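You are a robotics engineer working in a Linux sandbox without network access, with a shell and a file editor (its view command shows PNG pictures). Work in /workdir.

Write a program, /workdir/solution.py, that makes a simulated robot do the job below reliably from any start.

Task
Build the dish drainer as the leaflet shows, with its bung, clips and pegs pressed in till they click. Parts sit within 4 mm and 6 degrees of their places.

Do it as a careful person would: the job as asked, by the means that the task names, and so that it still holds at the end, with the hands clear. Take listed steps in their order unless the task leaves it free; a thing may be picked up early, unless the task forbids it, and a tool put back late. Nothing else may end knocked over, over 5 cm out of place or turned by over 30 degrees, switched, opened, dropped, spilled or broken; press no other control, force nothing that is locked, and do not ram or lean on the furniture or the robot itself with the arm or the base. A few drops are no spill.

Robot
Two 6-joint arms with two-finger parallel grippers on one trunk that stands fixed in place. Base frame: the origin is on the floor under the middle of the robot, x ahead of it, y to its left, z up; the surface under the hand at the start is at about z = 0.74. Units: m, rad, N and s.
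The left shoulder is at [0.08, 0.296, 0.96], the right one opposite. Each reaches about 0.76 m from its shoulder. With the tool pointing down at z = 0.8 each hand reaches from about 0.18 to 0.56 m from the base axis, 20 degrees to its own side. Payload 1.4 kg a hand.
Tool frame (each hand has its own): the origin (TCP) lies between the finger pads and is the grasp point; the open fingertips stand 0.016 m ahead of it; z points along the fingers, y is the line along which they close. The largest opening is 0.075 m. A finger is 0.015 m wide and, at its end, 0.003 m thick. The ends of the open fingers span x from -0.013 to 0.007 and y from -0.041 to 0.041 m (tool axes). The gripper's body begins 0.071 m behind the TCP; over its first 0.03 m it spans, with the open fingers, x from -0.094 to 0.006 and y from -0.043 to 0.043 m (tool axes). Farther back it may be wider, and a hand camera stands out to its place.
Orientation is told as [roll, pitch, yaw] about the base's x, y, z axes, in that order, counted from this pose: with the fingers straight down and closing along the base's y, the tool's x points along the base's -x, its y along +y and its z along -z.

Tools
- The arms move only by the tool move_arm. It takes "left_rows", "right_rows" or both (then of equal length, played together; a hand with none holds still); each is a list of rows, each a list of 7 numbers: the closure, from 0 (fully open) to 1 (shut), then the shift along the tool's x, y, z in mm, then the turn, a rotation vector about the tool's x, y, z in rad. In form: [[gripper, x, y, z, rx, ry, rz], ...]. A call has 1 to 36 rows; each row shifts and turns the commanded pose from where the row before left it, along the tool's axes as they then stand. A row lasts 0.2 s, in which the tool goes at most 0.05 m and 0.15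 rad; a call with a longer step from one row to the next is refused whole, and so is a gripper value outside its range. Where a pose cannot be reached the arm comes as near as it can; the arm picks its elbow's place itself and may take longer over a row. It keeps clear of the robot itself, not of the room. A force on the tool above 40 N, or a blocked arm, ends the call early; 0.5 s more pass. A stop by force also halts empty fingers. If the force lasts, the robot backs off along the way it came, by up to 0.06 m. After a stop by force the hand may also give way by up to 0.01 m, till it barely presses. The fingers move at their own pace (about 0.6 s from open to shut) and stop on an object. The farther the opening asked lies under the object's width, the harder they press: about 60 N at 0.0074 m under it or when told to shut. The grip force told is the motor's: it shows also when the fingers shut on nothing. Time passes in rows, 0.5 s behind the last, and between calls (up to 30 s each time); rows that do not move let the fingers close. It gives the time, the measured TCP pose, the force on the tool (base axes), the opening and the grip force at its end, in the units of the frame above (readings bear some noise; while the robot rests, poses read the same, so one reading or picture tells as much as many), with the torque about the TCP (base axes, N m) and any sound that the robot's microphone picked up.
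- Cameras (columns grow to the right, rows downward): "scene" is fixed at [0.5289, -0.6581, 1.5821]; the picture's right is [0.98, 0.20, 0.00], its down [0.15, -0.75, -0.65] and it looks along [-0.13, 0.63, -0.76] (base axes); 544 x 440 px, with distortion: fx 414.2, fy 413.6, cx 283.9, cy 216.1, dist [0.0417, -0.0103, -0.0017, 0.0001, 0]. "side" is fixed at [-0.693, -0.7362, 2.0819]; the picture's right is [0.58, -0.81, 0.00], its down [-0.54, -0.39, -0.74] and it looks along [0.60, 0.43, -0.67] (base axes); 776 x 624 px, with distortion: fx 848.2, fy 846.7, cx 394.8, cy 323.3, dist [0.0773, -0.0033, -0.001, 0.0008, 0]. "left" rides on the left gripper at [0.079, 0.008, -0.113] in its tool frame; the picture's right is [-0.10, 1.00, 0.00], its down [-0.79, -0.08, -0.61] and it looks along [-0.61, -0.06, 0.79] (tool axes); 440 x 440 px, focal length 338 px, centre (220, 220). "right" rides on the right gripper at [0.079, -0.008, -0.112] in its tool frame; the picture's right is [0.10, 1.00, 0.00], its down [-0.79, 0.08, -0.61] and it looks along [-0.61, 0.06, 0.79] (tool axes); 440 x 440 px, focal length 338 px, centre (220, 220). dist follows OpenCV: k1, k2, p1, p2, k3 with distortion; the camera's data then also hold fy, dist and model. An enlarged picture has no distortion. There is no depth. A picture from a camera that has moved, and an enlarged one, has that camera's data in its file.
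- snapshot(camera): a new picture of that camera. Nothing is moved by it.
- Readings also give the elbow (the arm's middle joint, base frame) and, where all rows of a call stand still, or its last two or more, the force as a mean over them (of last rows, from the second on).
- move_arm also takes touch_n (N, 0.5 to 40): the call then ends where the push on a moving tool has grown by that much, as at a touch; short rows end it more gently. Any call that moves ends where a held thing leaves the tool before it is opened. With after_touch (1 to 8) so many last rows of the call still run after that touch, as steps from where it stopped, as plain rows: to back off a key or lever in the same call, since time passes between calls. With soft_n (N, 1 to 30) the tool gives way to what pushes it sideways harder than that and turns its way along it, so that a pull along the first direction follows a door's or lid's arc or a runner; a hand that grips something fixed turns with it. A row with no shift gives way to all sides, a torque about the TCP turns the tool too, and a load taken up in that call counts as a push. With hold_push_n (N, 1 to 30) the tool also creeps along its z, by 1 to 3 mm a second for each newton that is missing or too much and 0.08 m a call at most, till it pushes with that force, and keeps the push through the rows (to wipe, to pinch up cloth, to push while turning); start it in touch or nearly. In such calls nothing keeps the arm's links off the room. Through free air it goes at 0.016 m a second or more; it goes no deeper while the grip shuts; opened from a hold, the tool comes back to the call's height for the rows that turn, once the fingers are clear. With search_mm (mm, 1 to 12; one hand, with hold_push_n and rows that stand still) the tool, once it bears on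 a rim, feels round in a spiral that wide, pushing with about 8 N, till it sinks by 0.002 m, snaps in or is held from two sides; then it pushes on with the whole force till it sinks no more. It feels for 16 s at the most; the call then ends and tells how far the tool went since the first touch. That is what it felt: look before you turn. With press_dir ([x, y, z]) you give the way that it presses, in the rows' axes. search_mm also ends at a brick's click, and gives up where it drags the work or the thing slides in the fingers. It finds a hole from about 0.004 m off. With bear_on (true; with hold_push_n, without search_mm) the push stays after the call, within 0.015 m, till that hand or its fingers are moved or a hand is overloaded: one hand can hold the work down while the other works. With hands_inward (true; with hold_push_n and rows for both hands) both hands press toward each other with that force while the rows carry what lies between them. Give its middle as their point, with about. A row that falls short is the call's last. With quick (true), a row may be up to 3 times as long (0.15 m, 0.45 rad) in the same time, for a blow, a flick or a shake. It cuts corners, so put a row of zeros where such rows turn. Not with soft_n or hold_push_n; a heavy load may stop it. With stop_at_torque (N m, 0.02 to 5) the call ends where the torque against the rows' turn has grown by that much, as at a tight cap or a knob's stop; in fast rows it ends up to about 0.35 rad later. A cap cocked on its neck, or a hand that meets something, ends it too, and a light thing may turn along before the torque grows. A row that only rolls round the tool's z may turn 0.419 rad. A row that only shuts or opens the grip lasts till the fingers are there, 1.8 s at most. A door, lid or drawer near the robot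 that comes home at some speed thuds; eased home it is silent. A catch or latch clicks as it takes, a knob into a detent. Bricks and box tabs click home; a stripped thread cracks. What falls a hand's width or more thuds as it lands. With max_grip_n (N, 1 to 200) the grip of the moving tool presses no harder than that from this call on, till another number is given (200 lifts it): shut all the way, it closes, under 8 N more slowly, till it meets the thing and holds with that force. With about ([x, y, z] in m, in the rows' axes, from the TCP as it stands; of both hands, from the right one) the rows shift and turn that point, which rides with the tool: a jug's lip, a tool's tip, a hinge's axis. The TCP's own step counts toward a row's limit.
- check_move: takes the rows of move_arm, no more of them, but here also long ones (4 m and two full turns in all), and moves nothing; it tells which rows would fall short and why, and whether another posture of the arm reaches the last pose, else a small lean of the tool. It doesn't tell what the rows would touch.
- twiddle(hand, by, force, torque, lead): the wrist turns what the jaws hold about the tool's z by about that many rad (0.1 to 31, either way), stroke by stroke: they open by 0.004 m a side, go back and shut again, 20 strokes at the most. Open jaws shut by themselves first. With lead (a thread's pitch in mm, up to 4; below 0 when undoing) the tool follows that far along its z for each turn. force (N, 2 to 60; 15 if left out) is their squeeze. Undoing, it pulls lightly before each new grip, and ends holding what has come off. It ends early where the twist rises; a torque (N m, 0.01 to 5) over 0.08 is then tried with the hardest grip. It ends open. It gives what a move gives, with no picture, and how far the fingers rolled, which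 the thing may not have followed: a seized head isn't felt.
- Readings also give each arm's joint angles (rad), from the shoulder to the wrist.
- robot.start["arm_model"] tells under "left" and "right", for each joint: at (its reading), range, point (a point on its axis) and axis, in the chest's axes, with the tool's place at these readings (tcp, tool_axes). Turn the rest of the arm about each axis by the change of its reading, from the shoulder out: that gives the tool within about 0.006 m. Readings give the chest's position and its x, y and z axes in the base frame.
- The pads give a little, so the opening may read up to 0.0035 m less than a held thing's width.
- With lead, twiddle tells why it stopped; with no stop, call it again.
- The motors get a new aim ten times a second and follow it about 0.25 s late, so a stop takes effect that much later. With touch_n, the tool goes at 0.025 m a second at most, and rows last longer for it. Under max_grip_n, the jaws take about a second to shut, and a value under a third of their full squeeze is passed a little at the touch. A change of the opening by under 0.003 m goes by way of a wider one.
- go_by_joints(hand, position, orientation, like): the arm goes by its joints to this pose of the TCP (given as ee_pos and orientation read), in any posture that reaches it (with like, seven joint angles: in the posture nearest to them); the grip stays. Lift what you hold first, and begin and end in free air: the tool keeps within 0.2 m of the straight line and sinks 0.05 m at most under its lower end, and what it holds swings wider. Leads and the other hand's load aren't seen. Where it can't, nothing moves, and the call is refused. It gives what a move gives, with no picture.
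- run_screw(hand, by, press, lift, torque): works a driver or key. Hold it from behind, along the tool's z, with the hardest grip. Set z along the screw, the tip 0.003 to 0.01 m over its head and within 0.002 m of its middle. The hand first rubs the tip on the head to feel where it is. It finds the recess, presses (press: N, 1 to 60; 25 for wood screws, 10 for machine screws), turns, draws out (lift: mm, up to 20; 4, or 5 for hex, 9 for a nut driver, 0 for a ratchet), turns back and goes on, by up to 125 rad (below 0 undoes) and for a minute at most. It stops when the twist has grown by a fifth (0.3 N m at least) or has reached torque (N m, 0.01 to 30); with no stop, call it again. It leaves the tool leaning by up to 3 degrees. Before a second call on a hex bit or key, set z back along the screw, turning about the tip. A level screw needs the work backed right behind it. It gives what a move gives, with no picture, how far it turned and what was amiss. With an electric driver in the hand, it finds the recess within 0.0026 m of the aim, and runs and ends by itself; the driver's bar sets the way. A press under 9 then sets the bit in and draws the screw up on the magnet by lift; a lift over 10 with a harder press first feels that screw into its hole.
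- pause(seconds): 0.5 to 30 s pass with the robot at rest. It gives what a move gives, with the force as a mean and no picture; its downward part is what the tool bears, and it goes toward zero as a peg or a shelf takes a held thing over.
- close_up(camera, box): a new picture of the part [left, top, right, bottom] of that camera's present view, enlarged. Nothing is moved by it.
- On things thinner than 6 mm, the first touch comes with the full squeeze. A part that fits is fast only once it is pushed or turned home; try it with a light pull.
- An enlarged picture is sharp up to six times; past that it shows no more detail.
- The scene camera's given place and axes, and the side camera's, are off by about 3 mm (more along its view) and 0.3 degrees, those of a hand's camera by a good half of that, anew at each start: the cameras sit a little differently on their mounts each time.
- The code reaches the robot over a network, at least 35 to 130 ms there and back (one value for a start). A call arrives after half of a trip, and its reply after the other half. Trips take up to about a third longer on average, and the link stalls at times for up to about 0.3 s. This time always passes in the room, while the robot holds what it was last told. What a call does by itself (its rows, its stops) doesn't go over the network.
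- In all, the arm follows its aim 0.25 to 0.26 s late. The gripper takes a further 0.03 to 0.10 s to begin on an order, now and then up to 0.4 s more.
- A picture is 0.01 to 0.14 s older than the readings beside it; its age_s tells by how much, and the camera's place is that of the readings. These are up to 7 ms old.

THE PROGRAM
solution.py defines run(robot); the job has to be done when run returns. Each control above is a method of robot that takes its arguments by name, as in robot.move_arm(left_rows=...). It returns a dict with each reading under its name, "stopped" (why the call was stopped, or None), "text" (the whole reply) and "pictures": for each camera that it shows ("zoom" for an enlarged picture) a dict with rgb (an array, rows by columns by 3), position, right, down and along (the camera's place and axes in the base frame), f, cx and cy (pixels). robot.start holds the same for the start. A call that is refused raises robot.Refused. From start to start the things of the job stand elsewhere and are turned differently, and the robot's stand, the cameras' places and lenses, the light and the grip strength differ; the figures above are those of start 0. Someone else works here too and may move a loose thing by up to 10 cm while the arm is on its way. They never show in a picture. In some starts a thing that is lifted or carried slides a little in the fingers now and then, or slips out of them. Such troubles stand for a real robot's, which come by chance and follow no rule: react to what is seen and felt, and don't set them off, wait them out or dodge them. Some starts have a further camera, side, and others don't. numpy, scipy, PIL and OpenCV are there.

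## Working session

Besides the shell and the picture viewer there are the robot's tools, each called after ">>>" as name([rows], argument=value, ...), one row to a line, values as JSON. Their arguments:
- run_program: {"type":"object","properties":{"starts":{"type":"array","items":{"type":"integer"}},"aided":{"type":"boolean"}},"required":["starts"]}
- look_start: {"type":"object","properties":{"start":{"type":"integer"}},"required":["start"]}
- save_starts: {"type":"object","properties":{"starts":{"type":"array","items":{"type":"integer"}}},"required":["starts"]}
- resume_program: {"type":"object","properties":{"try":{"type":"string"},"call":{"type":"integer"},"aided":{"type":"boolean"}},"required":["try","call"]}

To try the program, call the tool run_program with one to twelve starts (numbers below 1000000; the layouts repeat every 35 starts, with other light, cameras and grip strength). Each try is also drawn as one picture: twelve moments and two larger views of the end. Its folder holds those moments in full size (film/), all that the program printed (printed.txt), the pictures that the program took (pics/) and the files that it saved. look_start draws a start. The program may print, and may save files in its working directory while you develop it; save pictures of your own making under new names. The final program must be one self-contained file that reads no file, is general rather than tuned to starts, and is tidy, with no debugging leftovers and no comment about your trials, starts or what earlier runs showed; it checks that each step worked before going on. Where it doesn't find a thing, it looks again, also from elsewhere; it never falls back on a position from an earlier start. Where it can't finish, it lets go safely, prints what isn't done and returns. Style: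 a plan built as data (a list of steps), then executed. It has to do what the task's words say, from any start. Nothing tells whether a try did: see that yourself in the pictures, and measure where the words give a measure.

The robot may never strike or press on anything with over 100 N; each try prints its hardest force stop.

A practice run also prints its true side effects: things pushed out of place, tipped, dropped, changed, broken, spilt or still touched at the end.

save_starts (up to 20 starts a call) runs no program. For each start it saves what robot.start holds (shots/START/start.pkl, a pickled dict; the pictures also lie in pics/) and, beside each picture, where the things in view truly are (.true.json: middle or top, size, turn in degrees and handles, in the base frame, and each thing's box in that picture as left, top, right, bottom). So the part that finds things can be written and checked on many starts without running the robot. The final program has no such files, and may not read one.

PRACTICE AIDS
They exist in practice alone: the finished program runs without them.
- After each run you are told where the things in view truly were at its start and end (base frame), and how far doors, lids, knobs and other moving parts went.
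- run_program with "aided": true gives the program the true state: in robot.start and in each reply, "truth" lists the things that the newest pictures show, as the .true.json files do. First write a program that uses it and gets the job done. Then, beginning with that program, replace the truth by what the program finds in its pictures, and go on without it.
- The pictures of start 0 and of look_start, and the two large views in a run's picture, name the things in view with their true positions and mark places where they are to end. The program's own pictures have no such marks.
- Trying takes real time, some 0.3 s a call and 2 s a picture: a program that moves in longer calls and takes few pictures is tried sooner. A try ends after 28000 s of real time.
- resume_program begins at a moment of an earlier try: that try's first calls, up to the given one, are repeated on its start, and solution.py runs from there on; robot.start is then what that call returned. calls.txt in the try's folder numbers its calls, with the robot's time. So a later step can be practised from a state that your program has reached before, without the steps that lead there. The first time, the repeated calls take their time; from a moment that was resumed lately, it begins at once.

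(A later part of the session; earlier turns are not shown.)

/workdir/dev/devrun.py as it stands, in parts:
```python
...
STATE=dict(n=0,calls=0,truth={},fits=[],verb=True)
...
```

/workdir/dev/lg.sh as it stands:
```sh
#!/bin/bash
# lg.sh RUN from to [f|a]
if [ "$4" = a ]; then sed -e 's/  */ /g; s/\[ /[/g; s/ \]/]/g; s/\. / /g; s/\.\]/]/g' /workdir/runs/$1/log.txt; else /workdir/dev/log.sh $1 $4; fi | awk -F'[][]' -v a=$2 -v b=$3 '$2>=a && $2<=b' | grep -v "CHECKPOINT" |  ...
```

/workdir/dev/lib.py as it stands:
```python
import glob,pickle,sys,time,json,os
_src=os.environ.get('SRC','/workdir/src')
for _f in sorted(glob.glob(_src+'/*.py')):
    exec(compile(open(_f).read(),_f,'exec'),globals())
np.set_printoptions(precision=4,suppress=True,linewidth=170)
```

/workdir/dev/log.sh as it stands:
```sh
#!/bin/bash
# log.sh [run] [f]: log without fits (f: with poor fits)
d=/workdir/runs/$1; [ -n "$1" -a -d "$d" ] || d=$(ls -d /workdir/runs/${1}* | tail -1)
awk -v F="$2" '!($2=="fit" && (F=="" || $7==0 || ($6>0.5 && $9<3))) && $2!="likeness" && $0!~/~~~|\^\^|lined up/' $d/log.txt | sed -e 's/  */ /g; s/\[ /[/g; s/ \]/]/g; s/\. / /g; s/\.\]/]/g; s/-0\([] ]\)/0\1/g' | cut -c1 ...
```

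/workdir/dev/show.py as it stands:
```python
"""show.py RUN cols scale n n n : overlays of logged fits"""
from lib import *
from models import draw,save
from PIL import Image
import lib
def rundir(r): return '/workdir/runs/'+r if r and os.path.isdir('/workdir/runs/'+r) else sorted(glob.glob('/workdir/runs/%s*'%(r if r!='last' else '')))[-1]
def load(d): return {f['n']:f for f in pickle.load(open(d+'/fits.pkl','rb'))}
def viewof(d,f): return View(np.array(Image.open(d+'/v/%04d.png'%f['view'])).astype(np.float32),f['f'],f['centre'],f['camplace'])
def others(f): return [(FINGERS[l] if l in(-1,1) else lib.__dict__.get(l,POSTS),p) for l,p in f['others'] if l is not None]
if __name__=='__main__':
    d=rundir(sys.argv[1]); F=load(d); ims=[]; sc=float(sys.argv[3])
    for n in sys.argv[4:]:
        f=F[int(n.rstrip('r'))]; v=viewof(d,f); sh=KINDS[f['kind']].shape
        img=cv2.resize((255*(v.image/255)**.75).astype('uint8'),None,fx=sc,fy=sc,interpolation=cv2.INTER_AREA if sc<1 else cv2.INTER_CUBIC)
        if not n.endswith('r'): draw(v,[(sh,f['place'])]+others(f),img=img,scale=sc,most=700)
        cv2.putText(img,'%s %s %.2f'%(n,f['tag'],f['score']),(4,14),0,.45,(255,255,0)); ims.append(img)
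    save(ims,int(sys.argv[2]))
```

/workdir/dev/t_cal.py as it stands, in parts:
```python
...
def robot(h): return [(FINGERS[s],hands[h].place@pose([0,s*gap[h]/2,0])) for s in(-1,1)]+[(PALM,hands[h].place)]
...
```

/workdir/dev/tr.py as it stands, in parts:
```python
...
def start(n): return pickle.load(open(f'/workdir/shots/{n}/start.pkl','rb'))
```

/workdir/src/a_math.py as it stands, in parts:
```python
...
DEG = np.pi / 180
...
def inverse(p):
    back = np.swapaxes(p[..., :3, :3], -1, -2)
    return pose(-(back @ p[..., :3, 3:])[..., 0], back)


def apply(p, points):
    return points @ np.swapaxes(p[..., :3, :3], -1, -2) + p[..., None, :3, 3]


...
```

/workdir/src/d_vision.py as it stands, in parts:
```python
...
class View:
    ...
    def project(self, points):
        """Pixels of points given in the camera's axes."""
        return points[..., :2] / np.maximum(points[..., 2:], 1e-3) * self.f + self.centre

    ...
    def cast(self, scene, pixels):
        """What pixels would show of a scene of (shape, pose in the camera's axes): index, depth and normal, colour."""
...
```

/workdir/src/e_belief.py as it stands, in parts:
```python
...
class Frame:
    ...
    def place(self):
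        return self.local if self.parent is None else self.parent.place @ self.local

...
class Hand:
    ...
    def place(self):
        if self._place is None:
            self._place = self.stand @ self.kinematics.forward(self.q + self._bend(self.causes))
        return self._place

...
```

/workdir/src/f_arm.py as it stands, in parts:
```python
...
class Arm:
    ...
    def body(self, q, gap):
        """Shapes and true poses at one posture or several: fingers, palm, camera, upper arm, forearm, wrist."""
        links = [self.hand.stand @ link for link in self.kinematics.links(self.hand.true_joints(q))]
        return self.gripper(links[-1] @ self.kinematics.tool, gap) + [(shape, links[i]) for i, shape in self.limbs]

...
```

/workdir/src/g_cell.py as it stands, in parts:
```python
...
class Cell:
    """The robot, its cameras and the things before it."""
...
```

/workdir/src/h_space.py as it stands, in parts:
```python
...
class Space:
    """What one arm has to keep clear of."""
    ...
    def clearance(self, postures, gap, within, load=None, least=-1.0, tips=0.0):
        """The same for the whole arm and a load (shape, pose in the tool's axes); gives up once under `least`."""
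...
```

View /workdir/pics/m.png

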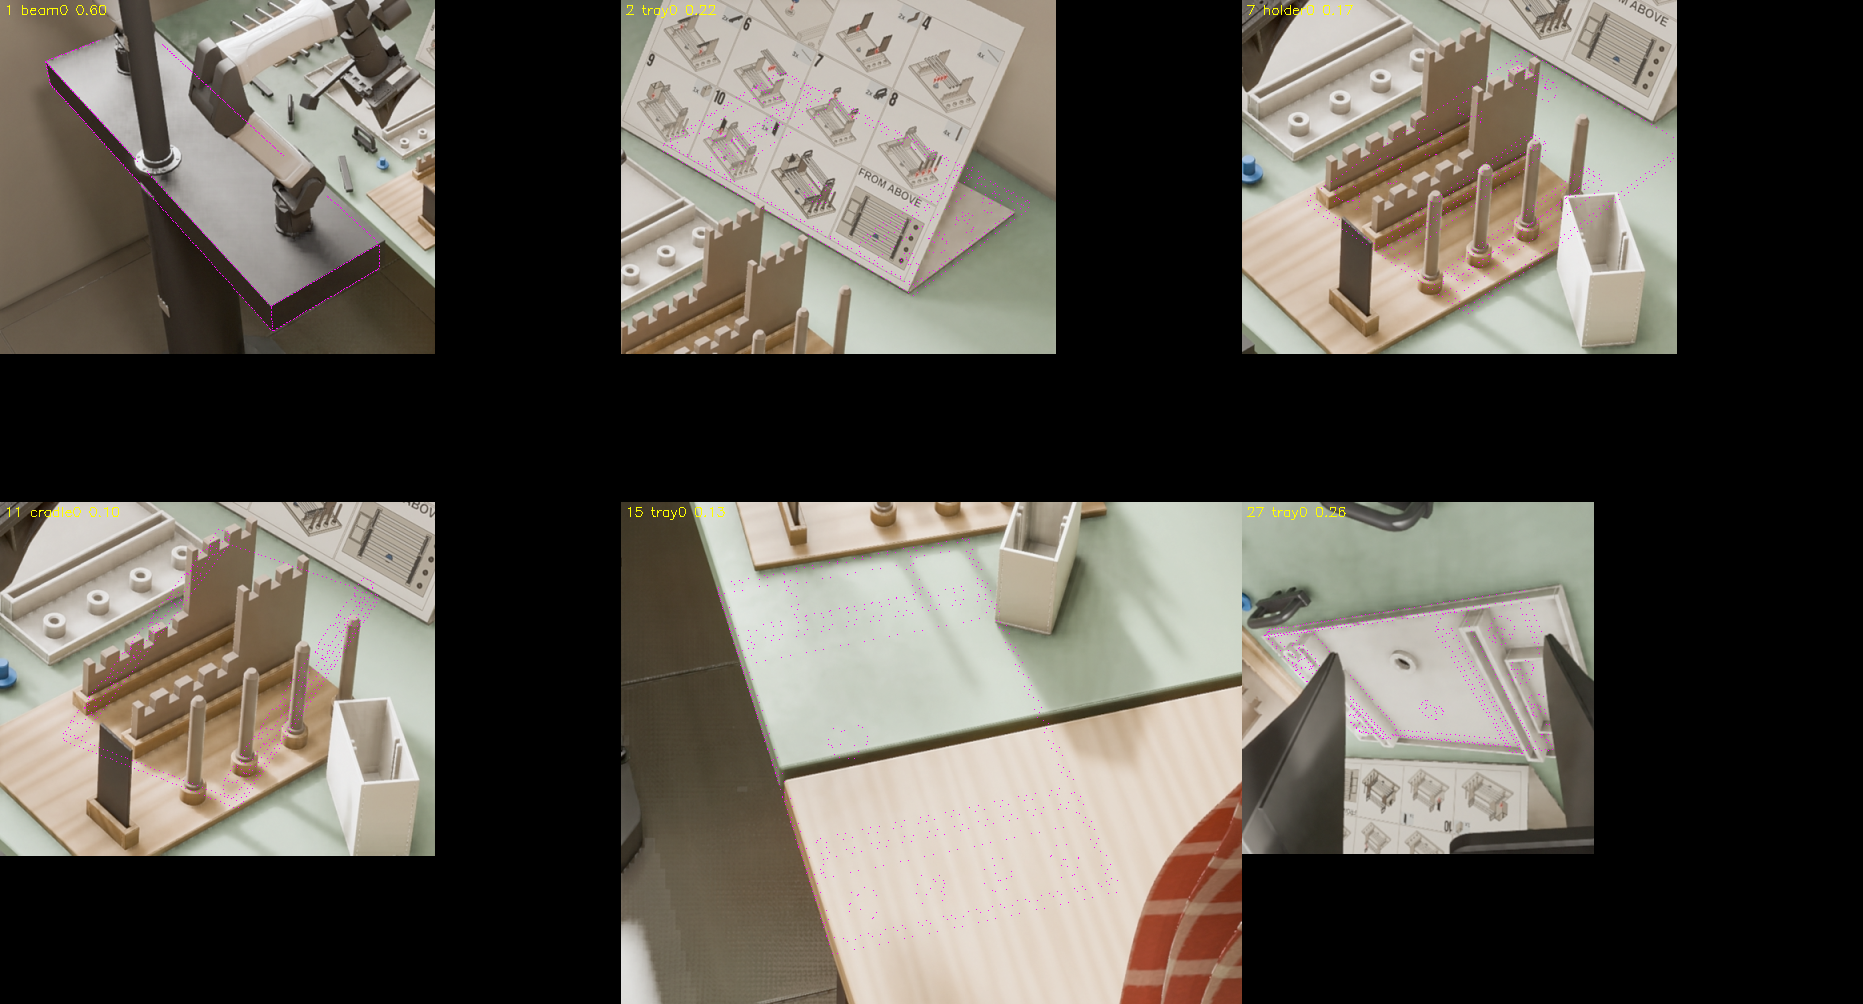

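```bash
cd /workdir/dev; ls ../shots | tr '\n' ' '; cat > t_park.py <<'E'
from devrun import *
STATE['log']=sys.stdout
class R:
    def __init__(s,n): s.start=pickle.load(open('/workdir/shots/%s/start.pkl'%n,'rb')); s.Refused=Exception
for n in sorted(os.listdir('/workdir/shots'),key=int):
    cell=Cell(R(n)); lens=cell.cameras[0].lens; arm=cell.arms[1]
    spots = np.array([(x, y, TABLE_Z) for x in np.arange(0.2, 0.65, 0.04) for y in np.arange(-0.4, 0.55, 0.04)])
    pixels, back = lens.project(apply(inverse(lens.place), spots)), inverse(lens.place)
    postures = np.array([[arm.side * swivel * DEG, -0.55, 1.95, 1.35, np.pi / 2, 0] for swivel in (-25,5, 30, 55, 80,105,125)])
    print(n,lens.place[:3,3].round(2),len(cell.cameras),[int((lens.cast([(shape, back @ place) for shape, place in arm.body(q, arm.OPEN)], pixels)[0] >= 0).sum()) for q in postures], (Space(cell, arm).clearance(postures, arm.OPEN, 0.04)*1e3).round(), cell.extent.round(2).ravel())
print([j['range'] for j in cell.robot.start['arm_model']['right']['joints']] if 'joints' in cell.robot.start['arm_model']['right'] else cell.robot.start['arm_model']['right'].keys())
E
OMP_NUM_THREADS=1 python t_park.py; sed -n 95,199p ../src/a_math.py
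```

```text
0 1 10 11 12 13 14 15 16 17 18 19 2 20 21 22 23 3 4 5 6 7 8 9 0 [ 0.53 -0.66  1.58] 2 [0, 0, 0, 0, 0, 0, 0] [38. 38. 38. 38. 38. 38. 38.] [ 0.18 -0.57  0.9   0.63]
1 [0.46 0.65 1.7 ] 2 [0, 0, 0, 0, 0, 0, 0] [39. 39. 39. 39. 39. 39. 39.] [ 0.13 -0.52  0.84  0.68]
2 [ 0.7  -0.61  1.58] 2 [0, 0, 0, 0, 0, 0, 0] [39. 39. 39. 39. 39. 39. 39.] [ 0.2  -0.52  0.9   0.68]
3 [0.18 0.66 1.71] 2 [0, 0, 0, 0, 0, 0, 0] [37. 37. 37. 37. 37. 37. 37.] [ 0.29 -0.57  1.    0.63]
4 [-0.04 -0.82  1.79] 2 [98, 105, 97, 81, 43, 27, 43] [35. 35. 35. 35. 35. 35. 35.] [ 0.15 -0.47  0.85  0.74]
5 [ 0.75 -0.75  1.42] 2 [0, 0, 0, 0, 0, 0, 0] [38. 38. 38. 38. 38. 38. 38.] [ 0.22 -0.57  0.94  0.64]
6 [ 0.68 -0.68  1.58] 2 [0, 0, 0, 0, 0, 0, 0] [39. 39. 39. 39. 39. 39. 39.] [ 0.14 -0.57  0.84  0.64]
7 [ 0.78 -0.59  1.51] 2 [0, 0, 0, 0, 0, 0, 0] [36. 36. 36. 36. 36. 36. 36.] [ 0.24 -0.47  0.94  0.75]
8 [ 0.78 -0.66  1.69] 2 [0, 0, 0, 0, 0, 0, 0] [36. 36. 36. 36. 36. 36. 36.] [ 0.28 -0.62  0.99  0.59]
9 [ 0.72 -0.6   1.64] 2 [0, 0, 0, 0, 0, 0, 0] [38. 38. 38. 38. 38. 38. 38.] [ 0.19 -0.52  0.89  0.7 ]
10 [ 0.7  -0.51  1.72] 2 [0, 0, 0, 0, 0, 0, 0] [38. 38. 38. 38. 38. 38. 38.] [ 0.24 -0.62  0.94  0.58]
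11 [ 0.74 -0.48  1.67] 2 [0, 0, 0, 0, 0, 0, 0] [37. 37. 37. 37. 37. 37. 37.] [ 0.24 -0.47  0.94  0.74]
12 [ 0.64 -0.66  1.58] 2 [0, 0, 0, 0, 0, 0, 0] [35. 35. 35. 35. 35. 35. 35.] [ 0.15 -0.62  0.85  0.59]
13 [ 0.47 -0.73  1.67] 2 [0, 0, 0, 0, 0, 0, 0] [35. 35. 35. 35. 35. 35. 35.] [ 0.19 -0.62  0.89  0.59]
14 [-0.69 -1.47  2.24] 2 [100, 119, 139, 154, 137, 95, 61] [37. 37. 37. 37. 37. 37. 37.] [ 0.23 -0.62  0.94  0.6 ]
15 [ 0.6  -0.82  1.44] 2 [0, 0, 0, 0, 0, 0, 0] [36. 36. 36. 36. 36. 36. 36.] [ 0.24 -0.62  0.94  0.58]
16 [ 0.24 -0.93  1.98] 2 [30, 31, 18, 4, 0, 0, 0] [38. 38. 38. 38. 38. 38. 38.] [ 0.29 -0.62  1.01  0.6 ]
17 [ 0.45 -1.16  2.25] 2 [5, 9, 2, 0, 0, 0, 0] [35. 35. 35. 35. 35. 35. 35.] [ 0.14 -0.68  0.85  0.53]
18 [ 0.74 -0.65  1.58] 2 [0, 0, 0, 0, 0, 0, 0] [39. 39. 39. 39. 39. 39. 39.] [ 0.24 -0.47  0.94  0.73]
19 [ 0.62 -0.68  1.6 ] 2 [0, 0, 0, 0, 0, 0, 0] [39. 39. 39. 39. 39. 39. 39.] [ 0.24 -0.52  0.94  0.7 ]
20 [ 0.72 -0.71  1.48] 2 [0, 0, 0, 0, 0, 0, 0] [34. 34. 34. 34. 34. 34. 34.] [ 0.23 -0.52  0.94  0.7 ]
21 [0.83 0.56 1.65] 2 [0, 0, 0, 0, 0, 0, 0] [39. 39. 39. 39. 39. 39. 39.] [ 0.24 -0.52  0.94  0.68]
22 [ 0.49 -0.75  1.5 ] 2 [0, 0, 0, 0, 0, 0, 0] [36. 36. 36. 36. 36. 36. 36.] [ 0.29 -0.58  1.    0.64]
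23 [ 0.77 -0.75  1.43] 2 [0, 0, 0, 0, 0, 0, 0] [36. 36. 36. 36. 36. 36. 36.] [ 0.29 -0.56  1.01  0.64]
dict_keys(['at', 'range', 'point', 'axis', 'slides', 'tcp', 'tool_axes'])


def heading(p):
    return np.arctan2(p[1, 0], p[0, 0])


# ---------------------------------------------------------------- arm kinematics

class Kinematics:
    """Six joints: a swivel, three parallel pitch joints, a wrist swing and a roll."""

    JOINTS = [0, 1, 3, 4, 5, 6]

    def __init__(self, model, chest):
        self.zero = np.array(model["at"])[self.JOINTS]
        self.limits = np.array(model["range"])[self.JOINTS]
        self.points = apply(chest, np.array(model["point"])[self.JOINTS])
        self.axes = unit(np.array(model["axis"])[self.JOINTS] @ chest[:3, :3].T)
        self.tool = chest @ pose(model["tcp"], rot(rotvec(np.array(model["tool_axes"]).T)))
        self.base = self.points[0]
        self.signs = np.sign([self.axes[0] @ Z, self.axes[4] @ np.cross(self.tool[:3, 2], self.axes[1]),
                              self.axes[5] @ self.tool[:3, 2]])
        self.wrist = self.points[5] + self.axes[5] * ((self.points[4] - self.points[5]) @ self.axes[5])
        self.wrist_in_tool = apply(inverse(self.tool), self.wrist[None])[0]
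        radial = np.cross(self.axes[1], Z)
        self.flat = [(p - self.base) @ (radial + 1j * Z) for p in (*self.points[1:4], self.wrist)]
        self.angles0 = self._angles(self.tool)[0]

    def _angles(self, tool):
        """Swivel, summed pitch, swing and roll of tool poses, and the wrist in the arm's plane."""
        wrist = tool[..., :3, :3] @ self.wrist_in_tool + tool[..., :3, 3] - self.base
        radial = unit(wrist * [1, 1, 0])
        across = np.cross(Z, radial)
        along, tool_x, tool_y = tool[..., :3, 2], tool[..., :3, 0], tool[..., :3, 1]
        swing_axis = unit(np.cross(along, across))

        def dot(a, b):
            return (a * b).sum(-1)

        angles = np.stack([np.arctan2(radial[..., 1], radial[..., 0]),
                           np.arctan2(-swing_axis[..., 2], dot(swing_axis, radial)),
                           np.arcsin(np.clip(dot(along, across), -1, 1)),
                           np.arctan2(dot(swing_axis, tool_y), -dot(swing_axis, tool_x))], -1)
        return angles, dot(wrist, radial) + 1j * wrist[..., 2]

    def solve(self, tool):
        """Joint angles for tool poses; the elbow comes out straight where a pose is too far away."""
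        angles, wrist = self._angles(tool)
        swivel, pitch, swing, roll = np.moveaxis(angles - self.angles0, -1, 0)
        shoulder, elbow, knuckle, wrist0 = self.flat
        reach = wrist - (wrist0 - knuckle) * np.exp(-1j * pitch) - shoulder
        upper, fore = elbow - shoulder, knuckle - elbow
        cosine = (abs(reach) ** 2 - abs(upper) ** 2 - abs(fore) ** 2) / (2 * abs(upper) * abs(fore))
        second = np.arccos(np.clip(cosine, -1, 1)) + np.angle(fore / upper)
        first = -np.angle(reach / (upper + fore * np.exp(-1j * second)))
        return self.zero + np.stack([self.signs[0] * swivel, first, second, pitch - first - second,
                                     self.signs[1] * swing, self.signs[2] * roll], -1)

    def room(self, q):
        """How far (rad) postures stay from the joints' limits and from a stretched elbow."""
        shoulder, elbow, knuckle, _ = self.flat
        bend = q[..., 2] - self.zero[2] - np.angle((knuckle - elbow) / (elbow - shoulder))
        return np.minimum(np.minimum(q - self.limits[:, 0], self.limits[:, 1] - q).min(-1), bend - 0.3)

    def links(self, q):
        """How each link has moved from the model's own posture."""
        q, out = np.asarray(q, float), []
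        for i in range(6):
            turn = rot((q[..., i] - self.zero[i])[..., None] * self.axes[i])
            step = pose(self.points[i] - turn @ self.points[i], turn)
            out.append(out[-1] @ step if out else step)
        return out

    def forward(self, q):
        return self.links(q)[-1] @ self.tool

    def skeleton(self, links):
        """Shoulder, elbow, last pitch joint and wrist."""
        spots = zip(links[1:5], (*self.points[1:4], self.wrist))
        return np.stack([link[..., :3, :3] @ p + link[..., :3, 3] for link, p in spots], -2)

    def gravity(self, q):
        """The torque (N m) that the arm's own weight puts on each joint."""
        links = self.links(q)
        spots = self.skeleton(links)
        weights = [(1, 1.2, spots[..., 0:2, :].mean(-2)), (2, 0.9, spots[..., 1:3, :].mean(-2)),
                   (3, 0.45, spots[..., 3, :]), (4, 0.95, (links[-1] @ (self.tool @ [-0.042, 0, -0.112, 1]))[..., :3])]
        torques = []
        for i, link in enumerate(links):
            point, axis = (link @ np.r_[self.points[i], 1])[..., :3], link[..., :3, :3] @ self.axes[i]
            lever = sum((mass * (middle - point) for last, mass, middle in weights if last >= i), 0 * point)
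            torques.append(9.81 * (lever[..., 0] * axis[..., 1] - lever[..., 1] * axis[..., 0]))
        return np.stack(torques, -1)

    def jacobian(self, q):
        """Twist in tool axes for each joint."""
        links = self.links(q)
        back = inverse(links[-1] @ self.tool)
        columns = []
        for link, point, axis in zip(links, self.points, self.axes):
            seen = back @ link
            turned = seen[:3, :3] @ axis
            columns.append(np.r_[np.cross(apply(seen, point[None])[0], turned), turned])
        return np.array(columns).T
```

```bash
cd /workdir; dev/lg.sh 031_start9 78 150 f | cut -c1-130 | head -70
```

```text
[82] left True 0.1 0.6 [0.1 -0.1 0.6] [0 0 0]
[82] ===== side0 left cost 2.5 [30 0 75] lean 60 
[90] at grip [0.2 -0.2 -0.2] [0.3 -0.4 -0.2] short 0.0
[91] closed gap 7.3 56.9 [-1.3 -0.8 -1] [0.3 -0.2 -0.2]
[93] fit 67 left side0 0.39 500 sur 2.3 e0.22 [0.3 -0.1 -1.1] [-0.1 -0.6 -0.6]
[93] in hand [8.2 0 8.7] [-0.4 -6.5 -0.1] gap 7.3
[93] TROUBLE no way to seat the side as it is held
[96] fit 72 scene side0 0.46 500 sur 6.3 e0.09 [7.8 -7 -8.4] [-0.8 -1.4 -0.1]
[96] fit 73 scene side0 0.70 500 sur 4.1 e0.72 [17 -1.9 -21.3] [-0.2 -7 0.1]
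[98] fit 74 left holder0 0.28 71 sur 1.1 e0.14 [-2.1 -0.2 -1.8] [0.1 0.2 -0.2]
[99] line up [-3 4.8 19.9] [0.8 0.7 0]
[101] fit 78 left holder0 0.33 58 sur 0.5 e0.16 [0.1 0.7 -0.6] [0.1 0 0.1]
[102] line up [-1 3.2 24.9] [0.5 0.3 -0.1]
[104] fit 82 left holder0 0.42 34 sur 0.8 e0.23 [0.1 1 -0.9] [0.1 0.1 0.1]
[105] line up [-0.1 0.9 28.7] [0.2 0 0.2]
[108] down [-1.2 -0.7 -1] [0.2 0.3 -0.2]
[110] fit 86 left holder0 0.31 122 sur 1.3 e0.12 [-1.7 1.2 -2.4] [0.3 0.3 -0.1]
[111] home? True 0.7 0.3 [-0.4 -0.5 0] [0 0.2 0]
[115] left True 0.7 0.5 [-0.4 -0.5 -0.1] [0.2 0.4 0]
[116] missing []
[116] ===== side0 left cost 4.3 [30 0 94] lean 60 
[122] at grip [1.5 1.7 1.5] [0.1 0.1 0.1] short 0.0
[124] at grip [-1.9 0.8 0.1] [0.2 0 0.1] short 0.0
[125] closed gap 7.4 56.9 [-2.6 0.1 -0.1] [0.3 0.1 0.2]
[127] in hand [2.8 0.1 0.1] [-0.3 -0.2 0] gap 7.4
[133] line up [-4.5 2.3 23.4] [0.6 0.7 -0.2]
[136] line up [-3.1 0.8 25.1] [0 0.6 -0.1]
[139] line up [-0.7 -0.1 27.4] [0.1 0 -0.3]
[142] down [-1.1 -0.1 -0.7] [0.1 0.3 0]
[145] home? True 0.7 0.5 [-0.3 -0.6 0.5] [0 0 0]
[149] fit 121 scene side0 0.71 500 sur 5.0 e0.74 [2.7 -0.6 -0.2] [0 -2.3 0]
[149] left True 3.3 5.1 [-3.2 -0.2 1.1] [0.1 2.5 0]
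[149] TROUBLE the side is not in its seat
[150] missing []
[150] TROUBLE no side is within reach
[150] missing []
[150] TROUBLE no side is within reach
[150] missing []
[150] TROUBLE no side is within reach
[150] missing []
[150] TROUBLE no side is within reach
[150] GAVE UP no side is within reach
[150] UNDONE ['side', 'side', 'rod', 'rod', 'rod', 'rod', 'long clip', 'long clip', 'rod', 'rod', 'rod', 'handle clip', 'handle cl
[150] real time 423 cpu 42
```

```bash
cd /workdir; dev/lg.sh 031_start9 91 96 a | cut -c1-130;  dev/lg.sh 031_start9 143 149 a | cut -c1-130; cd dev; python show.py 031_start9 4 0.8 66 67 68 73 119 120 121 
```

```text
[91] closed gap 7.3 56.9 [-1.3 -0.8 -1] [0.3 -0.2 -0.2]
[93] fit 67 left side0 0.39 500 sur 2.3 e0.22 [0.3 -0.1 -1.1] [-0.1 -0.6 -0.6]
[93] fit 68 left side0 0.66 344 sur 1.7 e0.30 [-19.1 0.1 9.2] [-0.4 9.1 -1]
[93] in hand [8.2 -0 8.7] [-0.4 -6.5 -0.1] gap 7.3
[93] TROUBLE no way to seat the side as it is held
[95] fit 69 left holder0 0.00 0 sur 0.0 e0.00 [0 0 0] [0 0 0]
[95] fit 70 left side0 0.00 0 sur 2.2 e0.27 [-1.7 0.2 1.7] [-0.2 -1.8 -0.6]
[96] fit 71 scene holder0 0.55 500 sur 2.3 e0.29 [-0 0.3 0.1] [-0 -0 -0]
[96] fit 72 scene side0 0.46 500 sur 6.3 e0.09 [7.8 -7 -8.4] [-0.8 -1.4 -0.1]
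[96] fit 73 scene side0 0.70 500 sur 4.1 e0.72 [17 -1.9 -21.3] [-0.2 -7 0.1]
[144] fit 114 left tray0 0.85 500 sur 0.5 e0.37 [-0.8 0.2 -0.8] [0.1 0.1 -0]
[144] fit 115 left side0 0.68 500 sur 0.3 e0.76 [0.4 -0 0] [-0 -0.1 -0]
[145] fit 116 scene tray0 0.79 495 sur 0.4 e0.44 [-0 -0 -0] [-0 0 -0]
[145] fit 117 scene side0 0.71 497 sur 0.9 e0.73 [-0.9 0 0.1] [0 0.2 -0.1]
[145] home? True 0.7 0.5 [-0.3 -0.6 0.5] [-0 0 -0]
[148] fit 118 left tray0 0.00 0 sur 0.0 e0.00 [0 0 0] [0 0 0]
[148] fit 119 left side0 0.88 500 sur 1.5 e0.54 [-3.1 -0.4 1.4] [0.1 2.5 -0.1]
[149] fit 120 scene tray0 0.78 500 sur 0.5 e0.44 [0 -0 -0] [-0 0 -0]
[149] fit 121 scene side0 0.71 500 sur 5.0 e0.74 [2.7 -0.6 -0.2] [-0 -2.3 0]
[149] left True 3.3 5.1 [-3.2 -0.2 1.1] [0.1 2.5 -0]
[149] TROUBLE the side is not in its seat
```

View /workdir/pics/m.png

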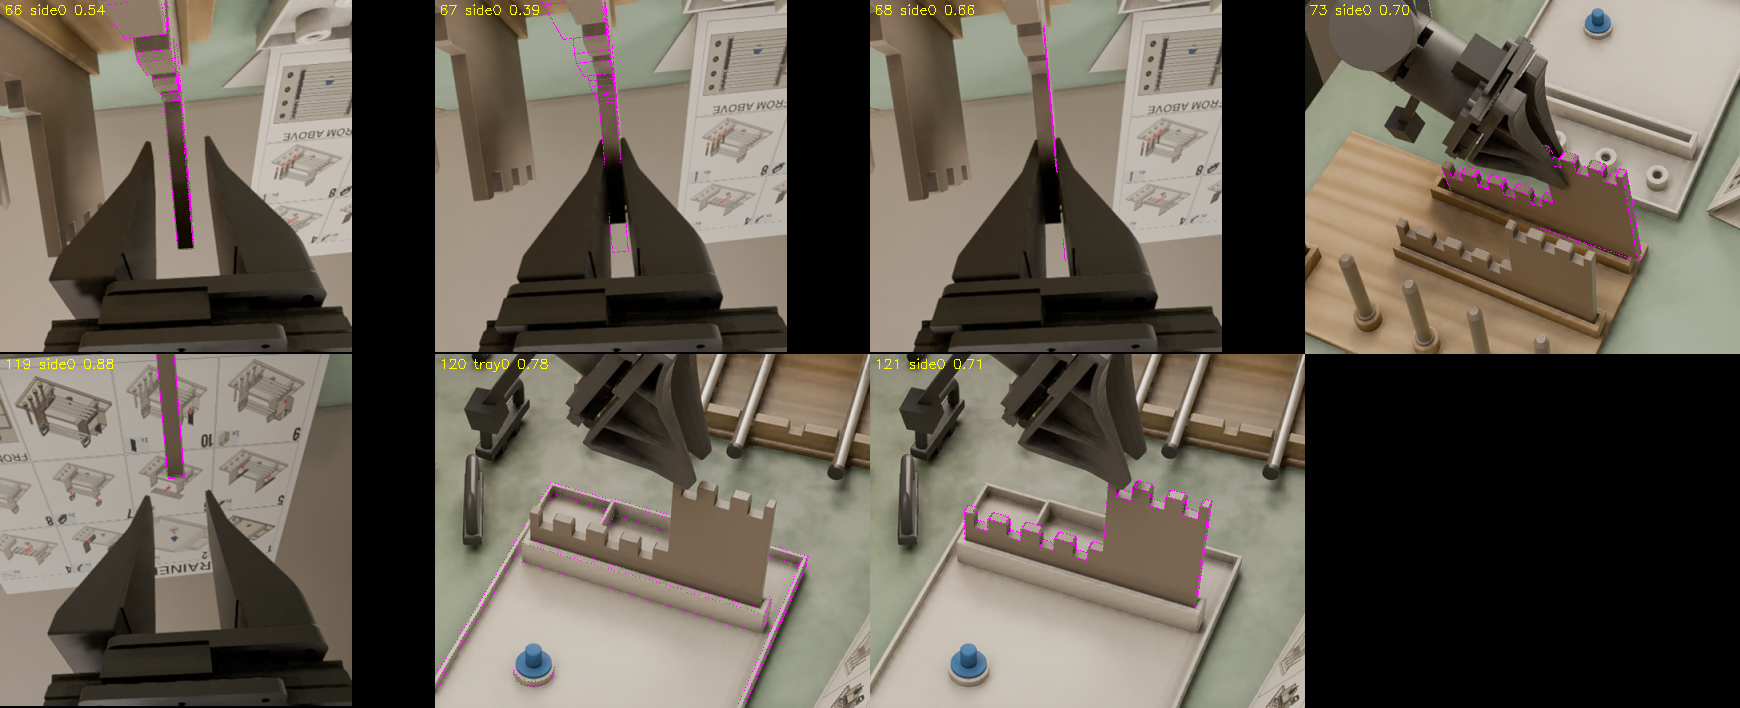

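```bash
cd /workdir; cat src/d_vision.py | sed -n 95,247p
```

```text
        index, depth, normal, colour = (v.reshape(5, len(pixels), *v.shape[1:])
                                        for v in view.cast(scene, probes.reshape(-1, 2)))
        nearer = points[:, 2] - depth
        hidden = (nearer[0] > 0.6 * MM) | ((index[1:] != 0) & (nearer[1:] > 4 * MM)).any(0)
        off_plane = ((view.rays(probes[1]) * depth[1, :, None] - view.rays(probes[2]) * depth[2, :, None])
                     * normal[1]).sum(1)
        alike = (colour[1] == colour[2]).all(1)
        smooth = alike & ((normal[1] * normal[2]).sum(1) > 0.8) & (abs(off_plane) < 1.5 * MM)
        shade = 0.62 + 0.38 * np.clip(normal @ view.place[2, :3], -0.3, 1)
        shade *= np.where(nearer < -3 * MM, 0.88, 1)
        lit = colour * shade[..., None]
        contrast = np.linalg.norm(lit[2] - lit[1], axis=1) / (np.linalg.norm(lit[2] + lit[1], axis=1) / 2 + 40)
        shiny = (colour[1:3] == COLOURS["steel"]).all(2).any(0) & (colour[1:3].min((0, 2)) > 50)
        tint = unit(lit[2]) - unit(lit[1])
        tinted = shiny & (np.linalg.norm(tint, axis=1) > 0.08)
        contrast[shiny] = np.maximum(contrast[shiny], 0.3)
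        keep = np.flatnonzero(~hidden & ~smooth & (contrast > 0.03))
        keep = keep[np.linspace(0, len(keep) - 1, min(len(keep), most)).astype(int)]

        self.view, self.count = view, len(keep)
        self.edge, self.share, self.points = edge[keep], share[keep], points[keep]
        self.pixels, self.across = pixels[keep], across[keep]
        self.change = np.where(tinted[:, None], 2 * unit(tint), unit(lit[2] - lit[1]))[keep]
        self.doubt = np.where(shiny, 0.3, np.where(alike | (contrast < 0.2), 0.5, 0.12))[keep]
        self.weight = np.clip(contrast[keep] / 0.4, 0.25, 1) * np.where(alike[keep], 0.6, 1)
        self.own = apply(inverse(place), self.points)
        z = self.points[:, 2:]
        self.pull = np.c_[self.across, -(self.across * self.points[:, :2] / z).sum(1)] * view.f / z @ place[:3, :3]
        self.jacobian = np.c_[self.pull, np.cross(self.own, self.pull)]
        length = np.argmax(shape.high - shape.low)
        beyond = self.own[:, length] > shape.middle[length]
        self.end_weights = self.weight * abs(unit(self.pull)[:, length]) * np.array([beyond, ~beyond])
        outward = (index[1] == 0) * 1.0 - (index[2] == 0)
        self.swell = (outward * np.where(shiny, 0.5 * MM, 0.2 * MM))[keep] * view.f / z[:, 0]

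    def search(self, reach):
        """Look across each point for edges: their strength (0 to 1) and exact offset, for each pixel of offset."""
        offsets = np.arange(-reach - 2, reach + 3)
        line = self.pixels[:, None] + offsets[:, None] * self.across[:, None]
        beside = self.across[:, None, ::-1] * [1, -1]
        profile = sum(self.view.sample(line + k * beside) for k in (-1.5, 0, 1.5)) / 3
        slope = (profile[:, 2:] - profile[:, :-2]) / 2
        doubt = self.doubt[:, None]
        steep = np.maximum((slope * self.change[:, None]).sum(2), 0) * (1 - doubt)
        steep += np.linalg.norm(slope, axis=2) * doubt
        before, here, after = steep[:, :-2], steep[:, 1:-1], steep[:, 2:]
        peak = (here > before) & (here >= after) & self.view.holds(line[:, 2:-2], 2)
        sharp = np.maximum(here - 1.0, 0) / (np.linalg.norm(profile[:, 2:-2], axis=2) + 50)
        self.strength = np.where(peak, sharp ** 2 / (sharp ** 2 + 0.025 ** 2) * (0.7 + 0.3 * np.tanh(sharp * 6)), 0)
        self.offset = offsets[2:-2] + np.where(peak, (after - before) / np.maximum(4 * here - 2 * (before + after), 1e-6), 0)
        self.reach = reach

    def support(self, blur):
        """For each point and pixel of offset, how well an edge nearby would agree."""
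        steps = np.arange(-self.reach, self.reach + 1)
        out = np.zeros_like(self.strength)
        for k in range(-int(2.5 * blur), int(2.5 * blur) + 1):
            gap = np.roll(self.offset, k, 1) - steps
            out = np.maximum(out, np.roll(self.strength, k, 1) * np.exp(-0.5 * (gap / blur) ** 2))
        ends = self.end_weights.sum(0)
        weight = self.weight + ends * np.clip(0.25 * self.weight.sum() / (ends.sum() + 1e-6) - 1, 0, 4)
        return np.pad(out * weight[:, None] / weight.sum(), ((0, 0), (1, 1)))

    def match(self, moved, blur):
        """Each point's best edge near where it has moved: its offset, and its weight from 0 to 1."""
        agree = self.strength * np.exp(-0.5 * ((self.offset - moved[:, None]) / blur) ** 2)
        best = np.arange(self.count), agree.argmax(1)
        return self.offset[best], agree[best]


class Fit:
    """Where a scene's first shape is in a picture, starting from its expected pose and that pose's covariance.

    `score` tells how much of its outline lies on edges, and `ends` the same for the worse of its two ends.
    """

    REACH = 12

    def __init__(self, view, scene, covariance):
        self.shape, self.expected = scene[0]
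        self.place, self.others = self.expected, scene[1:]
        self.prior = np.linalg.inv(covariance + spread(0.05, 0.03))
        self.random = np.random.default_rng(0)
        self.score, self.ends, self.count, self.surprise = 0.0, 0.0, 0, 0.0
        edges = self._outline(view)
        if edges is None:
            return
        blur = np.sqrt(np.percentile((edges.jacobian @ covariance * edges.jacobian).sum(1), 80))
        extent = np.ptp(edges.pixels, axis=0).max()
        times = 1
        while 2.5 * blur > self.REACH * times and extent > 50 * times and times < 8:
            times *= 2
        reach = int(np.clip(3 * blur / times, 6, 2 * self.REACH))
        open_range = covariance + spread(0.05, 0.03)
        while times >= 1:
            small = view.shrunk(times)
            for coarse in (True, True, False)[0 if reach > 8 else 1:]:
                edges = self._outline(small, 250 if coarse else 500)
                if edges is None:
                    break
                edges.search(reach if coarse else 4)
                self._settle(edges, self._explore(edges, open_range) if coarse else np.zeros(6))
            else:
                loose = edges.jacobian.T @ edges.jacobian / edges.count / 1.5 ** 2
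                open_range, reach = np.linalg.inv(self.prior + loose), 8
            times //= 2
        if edges is None:
            self.score, self.count = 0.0, 0
        off = difference(self.expected, self.place)
        self.surprise = np.sqrt(off @ self.prior @ off)

    def _outline(self, view, most=120):
        edges = Outline(view, [(self.shape, self.place)] + self.others, most)
        return edges if edges.count >= 15 else None

    def _explore(self, edges, covariance):
        """Cross-entropy search for the twist that puts most edge points on edges."""
        off = difference(self.expected, self.place)
        mean, best = np.zeros(6), np.zeros(6)
        covariance = covariance * 1.5
        rows = np.arange(edges.count) * (2 * edges.reach + 3) + edges.reach + 1
        for blur, draws in ((2.5, 1500), (2.0, 700), (1.5, 400), (1.2, 400), (1.0, 300)):
            twists = mean + self.random.standard_normal((draws, 6)) @ np.linalg.cholesky(covariance).T
            twists[0], twists[1] = best, 0
            moved = np.clip(np.rint(twists @ edges.jacobian.T), -edges.reach - 1, edges.reach + 1).astype(int)
            score = edges.support(blur).ravel()[rows + moved].sum(1)
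            score -= 0.004 * ((twists + off) @ self.prior * (twists + off)).sum(1)
            elite = twists[np.argsort(-score)[:25]]
            best, mean = elite[0], elite[:8].mean(0)
            covariance = np.cov(elite.T) + 0.08 * covariance
        return best

    def _settle(self, edges, twist):
        """Weighted least squares. Neighbouring points err together, and the whole silhouette may seem to swell or shrink."""
        off = difference(self.expected, self.place)
        model_error = 0.3 * MM * edges.view.f / np.median(edges.points[:, 2])
        worth = min(40 / edges.weight.sum(), 0.3) / (0.5 ** 2 + model_error ** 2)
        swell = 0.0
        for blur in (2.0, 1.5, 1.2, 1.0, 1.0, 1.0):
            offset, agree = edges.match(edges.jacobian @ twist + swell * edges.swell, blur)
            weights = agree * edges.weight * worth
            absorbed = weights * edges.swell / (weights @ edges.swell ** 2 + 1)
            weighted = (edges.jacobian.T - np.outer(absorbed @ edges.jacobian, edges.swell)) * weights
            self.information = weighted @ edges.jacobian
            twist = np.linalg.solve(self.information + self.prior, weighted @ offset - self.prior @ off)
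            swell = np.clip(absorbed @ (offset - edges.jacobian @ twist), -1.5, 1.5)
        self.gradient = weighted @ (offset - edges.jacobian @ twist)
        self.place = nudged(self.place, twist)
        self.score, self.count = agree @ edges.weight / edges.weight.sum(), edges.count
        amounts = edges.end_weights.sum(1)
        shown = amounts > max(0.15 * amounts.max(), 1)
        self.ends = min((edges.end_weights @ agree)[shown] / amounts[shown]) * (0.2 + 0.4 * shown.sum()) if shown.any() else 0.3
```

```bash
cd /workdir; dev/lg.sh 031_start20 82 300 | cut -c1-110 | grep -v "at grip\|closed gap" | head -90
```

```text
[90] missing []
[90] ===== bung0 left cost 1.0 [0 0 22] lean 0 
[93] TROUBLE the bung is not where it was
[100] missing []
[100] ===== bung0 left cost 1.0 [0 0 22] lean 0 
[103] TROUBLE the bung has to be taken another way
[104] missing []
[104] ===== bung0 left cost 1.1 [0 0 22] lean 9 
[113] in hand [0.8 -0.1 0.1] [0.1 0.4 0] gap 10.4
[119] line up [0.8 0.6 12.9] [0.2 -0.2 0.2]
[122] line up [0 -0.3 13.9] [-0.1 -0.2 0]
[124] down [-0.7 -0.3 -0.1] [0.4 0.2 0]
[125] push 8 [-1 -0.2 -0.3] [0.4 0.2 0]
[126] push 12 [-0.8 0.9 -0.9] [0.6 0.5 0.1]
[127] push 16 [-1.9 0.2 -1.1] [0.6 0.5 0]
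[128] push 21 [-1.9 0.8 -1.2] [0.7 0.5 0]
[129] push 27 [-4.1 1.9 -3.1] [1.1 0.7 -0.1]
[132] in hand [1 -0.1 -0.2] [0 0.3 0] gap 10.4
[137] line up [1.6 -1 13] [-5.9 -5.8 0.2]
[139] rest [-2.2 -0.7 -0.3] [-5.5 -5.3 0.1]
[140] drawn [-22.8 15 -6] [-2.7 -1.9 0]
[141] righted [-26.2 16.9 -6.1] [3.4 5.4 0]
[142] down [-25.2 14.7 -6.3] [3.2 5.2 0.1]
[145] in hand [1.2 0 -0.4] [0 0.1 0] gap 10.4
[150] line up [0.5 0 11] [-5.9 -5.9 -0.2]
[153] line up [1.9 -1.7 13.6] [-6.4 -6.1 -0.1]
[155] rest [-2.8 0.8 -0.4] [-5.4 -5.3 0.3]
[156] drawn [-25.1 17.4 -6.3] [-2.2 -1 0.6]
[157] righted [-28.2 19.2 -6] [3.4 5.7 0.4]
[158] down [-24.4 14.8 -6.3] [3.3 5.1 0.3]
[161] in hand [1.2 0 -0.5] [0 0.3 0] gap 10.4
[166] line up [1.7 -4.5 18] [-7 -7.1 -0.1]
[169] line up [0.5 -0.6 13.2] [-5.8 -5.8 0.1]
[171] rest [0.8 -0.8 3.9] [-5.7 -6 0.1]
[172] drawn [-1.7 5.6 3.4] [-4.8 -5.4 0.4]
[173] righted [-2.3 4.4 4.3] [0.9 0.6 0.2]
[174] down [-1.1 2 3.5] [0.8 0.2 0.3]
[175] >> ['heard: snap']
[175] push 8 [-1.3 2.4 0.5] [0.9 0.5 0.3]
[180] left True 0.1 0.3 [-0.1 0 0.3] [0 0 0]
[180] ===== side1 right cost 5.1 [30 0 94] lean 40 relay
[190] in hand [0.3 -0.1 -0.4] [-0.3 0 0.1] gap 7.2
[196] line up [-4.3 -2.5 23.2] [-0.4 0.7 -0.1]
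[199] line up [-1.4 -1.4 26.8] [-0.2 0.5 -0.1]
[202] line up [-0.8 -1.1 25.9] [0 0.1 0.2]
[205] down [-1.1 0.3 -0.7] [-0.1 0.1 0.1]
[208] home? True 0.3 0.2 [-0.1 -0.2 0.1] [-0.1 0.1 -0.1]
[212] left True 2.4 0.2 [-0.4 1 -0.1] [0.7 0.2 0.9]
[212] ===== side1 left cost 1.5 [30 0 75] lean 40 
[222] in hand [-0.4 -0.2 -1.3] [-0.6 0.3 -0.1] gap 7.2
[228] line up [-3.5 2.7 24.4] [0.1 0.7 0]
[231] line up [-2.5 -0.2 26.4] [-0.1 0.3 0.1]
[234] line up [-1 0.2 25.5] [0 0.3 0.1]
[235] down [1 -1.2 19.4] [-0.1 0 -0.1]
[238] in hand [-7.6 -0.4 -0.9] [-1 -0.1 0.1] gap 7.2
[243] line up [-2.3 1 27] [-8 1.5 0]
[246] line up [-1.4 -1 27.5] [-8 1.2 0]
[248] rest [-0.3 -2.2 20.3] [-7.8 1.1 0.1]
[249] drawn [1.6 2.9 20.5] [-7.5 1 0.3]
[250] righted [-0.4 3.9 17.2] [0.2 0.2 0.1]
[251] down [-2.7 2 -2.6] [0.5 0.7 0.1]
[254] home? True 0.5 -0.2 [-0.2 0 -0.4] [0.4 0.1 -0.3]
[258] left True 3.6 -1.7 [-1 2.8 -2.4] [0.1 0.5 0.4]
[258] ===== side0 right cost 1.3 [30 0 75] lean 30 
[268] in hand [-1.2 -0.1 1.1] [-0.2 -0.1 0.1] gap 7.5
[274] line up [-1 0.1 26.8] [0 0.2 0.1]
[277] line up [-1.7 -0.2 25.6] [-0.2 0.4 -0.1]
[280] line up [-1.7 -0.2 25.8] [-0.2 0.2 -0.2]
[283] line up [0.1 -1 27.6] [-0.1 0 -0.2]
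[286] down [-0.3 -1 -1.1] [-0.2 0.1 -0.1]
[289] home? True 1.0 0.2 [-0.5 -0.7 0.1] [-0.2 0.1 -0.1]
[293] left True 1.5 -0.0 [-0.6 0.7 -0.2] [0.6 0.1 0.5]
[293] ===== rod0 left cost 0.8 [0 0 1] lean 15 
```

```bash
cd /workdir; dev/lg.sh 031_start20 113 180 a | grep "tray0\|line up\|down" | cut -c1-110; dev/lg.sh 031_start20 0 90 a | grep "tray0" | cut -c1-110
```

```text
[115] fit 83 left tray0 0.34 500 sur 3.2 e0.03 [1.5 4.8 -2.3] [0.7 0.2 0.6]
[116] fit 85 scene tray0 0.67 456 sur 0.3 e0.57 [0 0 0] [0 0 -0]
[118] fit 88 left tray0 0.28 500 sur 2.2 e0.02 [0.1 3.8 -2.3] [0.5 0.1 0.2]
[119] fit 90 scene tray0 0.68 466 sur 0.3 e0.54 [0 0 -0] [0 0 -0]
[119] line up [0.8 0.6 12.9] [0.2 -0.2 0.2]
[121] fit 93 left tray0 0.29 500 sur 2.0 e0.03 [0.1 3.4 -2.2] [0.4 0.2 0.2]
[122] fit 95 scene tray0 0.69 467 sur 0.3 e0.55 [0 0 -0] [0 0 -0]
[122] line up [0 -0.3 13.9] [-0.1 -0.2 -0]
[124] down [-0.7 -0.3 -0.1] [0.4 0.2 -0]
[133] fit 99 left tray0 0.28 500 sur 2.1 e0.04 [0.7 3.3 -2] [0.4 0.1 0.2]
[134] fit 101 scene tray0 0.68 452 sur 0.4 e0.52 [0 0 0] [-0 0 -0]
[136] fit 104 left tray0 0.34 487 sur 3.8 e0.23 [7.7 0.3 2.5] [-0.1 -0.4 0.1]
[137] fit 106 scene tray0 0.67 500 sur 0.3 e0.52 [0 0 0] [0 0 -0]
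[137] line up [1.6 -1 13] [-5.9 -5.8 0.2]
[142] down [-25.2 14.7 -6.3] [3.2 5.2 0.1]
[146] fit 110 left tray0 0.31 500 sur 1.9 e0.04 [0.9 3.1 -1.7] [0.4 0.1 0.3]
[147] fit 112 scene tray0 0.67 449 sur 1.0 e0.53 [0 0 -0.1] [0 -0 0]
[149] fit 115 left tray0 0.35 500 sur 2.6 e0.05 [0.1 3.9 -2.7] [0.6 0.4 0.4]
[150] fit 117 scene tray0 0.66 500 sur 0.7 e0.54 [0 0 -0] [0 -0 0]
[150] line up [0.5 0 11] [-5.9 -5.9 -0.2]
[152] fit 120 left tray0 0.33 500 sur 3.8 e0.22 [7.7 0.3 2.3] [-0.1 -0.3 0.1]
[153] fit 122 scene tray0 0.66 500 sur 0.8 e0.54 [0 0 -0] [0 -0 0]
[153] line up [1.9 -1.7 13.6] [-6.4 -6.1 -0.1]
[158] down [-24.4 14.8 -6.3] [3.3 5.1 0.3]
[162] fit 126 left tray0 0.31 500 sur 2.0 e0.04 [1.2 2.8 -1.8] [0.4 0.1 0.3]
[163] fit 128 scene tray0 0.68 446 sur 0.9 e0.55 [0 0 -0] [0 -0 0]
[165] fit 131 left tray0 0.48 491 sur 2.9 e0.07 [0.2 2.4 -3.2] [0.8 0.5 0.4]
[166] fit 134 scene tray0 0.68 465 sur 0.6 e0.50 [0 0 -0] [0 0 0]
[166] line up [1.7 -4.5 18] [-7 -7.1 -0.1]
[168] fit 137 left tray0 0.41 500 sur 1.8 e0.06 [0.2 1.1 -0.3] [0.3 0.2 0.3]
[169] fit 140 scene tray0 0.67 449 sur 0.7 e0.49 [0 0 -0] [0 -0 0]
[169] line up [0.5 -0.6 13.2] [-5.8 -5.8 0.1]
[174] down [-1.1 2 3.5] [0.8 0.2 0.3]
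[179] fit 143 left tray0 0.32 500 sur 1.2 e0.01 [1.4 1.6 0.1] [0.1 -0.2 0.1]
[180] fit 145 scene tray0 0.67 485 sur 0.7 e0.52 [-0 -0 -0] [0 0 -0]
[5] fit 2 scene tray0 0.76 500 sur 1.3 e0.76 [4.9 -7.8 0.5] [0 0 0.1]
[11] fit 8 scene tray0 0.75 500 sur 0.6 e0.75 [-0.1 0.3 -0.2] [0 0.1 0]
[14] fit 25 side tray0 0.72 78 sur 0.9 e0.47 [-3.5 -0.5 1.3] [0.1 0.1 -0]
[18] fit 30 left tray0 0.70 303 sur 3.7 e0.75 [-41.5 12.8 -18.2] [1.4 4.4 -0.8]
[22] fit 31 left tray0 0.50 500 sur 3.7 e0.32 [13.6 4.3 11.1] [0 -2.2 0.4]
[24] fit 32 left tray0 0.41 500 sur 2.4 e0.27 [2.7 -0.5 0.3] [0.8 0.5 -0.1]
[26] fit 33 left tray0 0.42 500 sur 3.1 e0.35 [2 5 -5] [1 0.7 0.8]
[32] fit 36 left tray0 0.36 500 sur 3.3 e0.47 [4.1 -0.9 -0.1] [0.6 -0.5 -0.2]
[34] fit 37 left tray0 0.29 500 sur 3.7 e0.36 [7.3 -5.3 9.2] [-0.9 -1.1 -1.1]
[36] fit 38 left tray0 0.45 500 sur 3.4 e0.47 [1.4 -3.2 1.6] [0.1 -0.1 -0.5]
[40] fit 39 left tray0 0.55 500 sur 3.7 e0.40 [8.8 -2.7 4] [-0.6 -0.9 -0.4]
[43] fit 40 right tray0 0.74 500 sur 4.7 e0.71 [2.9 6.7 3] [1.4 -1 -2.6]
[47] fit 41 right tray0 0.80 500 sur 1.1 e0.74 [0.7 -2.7 -2.1] [-0.2 0.1 -0.4]
[49] fit 42 right tray0 0.76 500 sur 0.9 e0.67 [0.3 2.1 2] [0.3 -0.1 0.1]
[55] fit 44 right tray0 0.78 500 sur 1.4 e0.77 [-1.2 1.7 0.3] [-0 0 0.1]
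```

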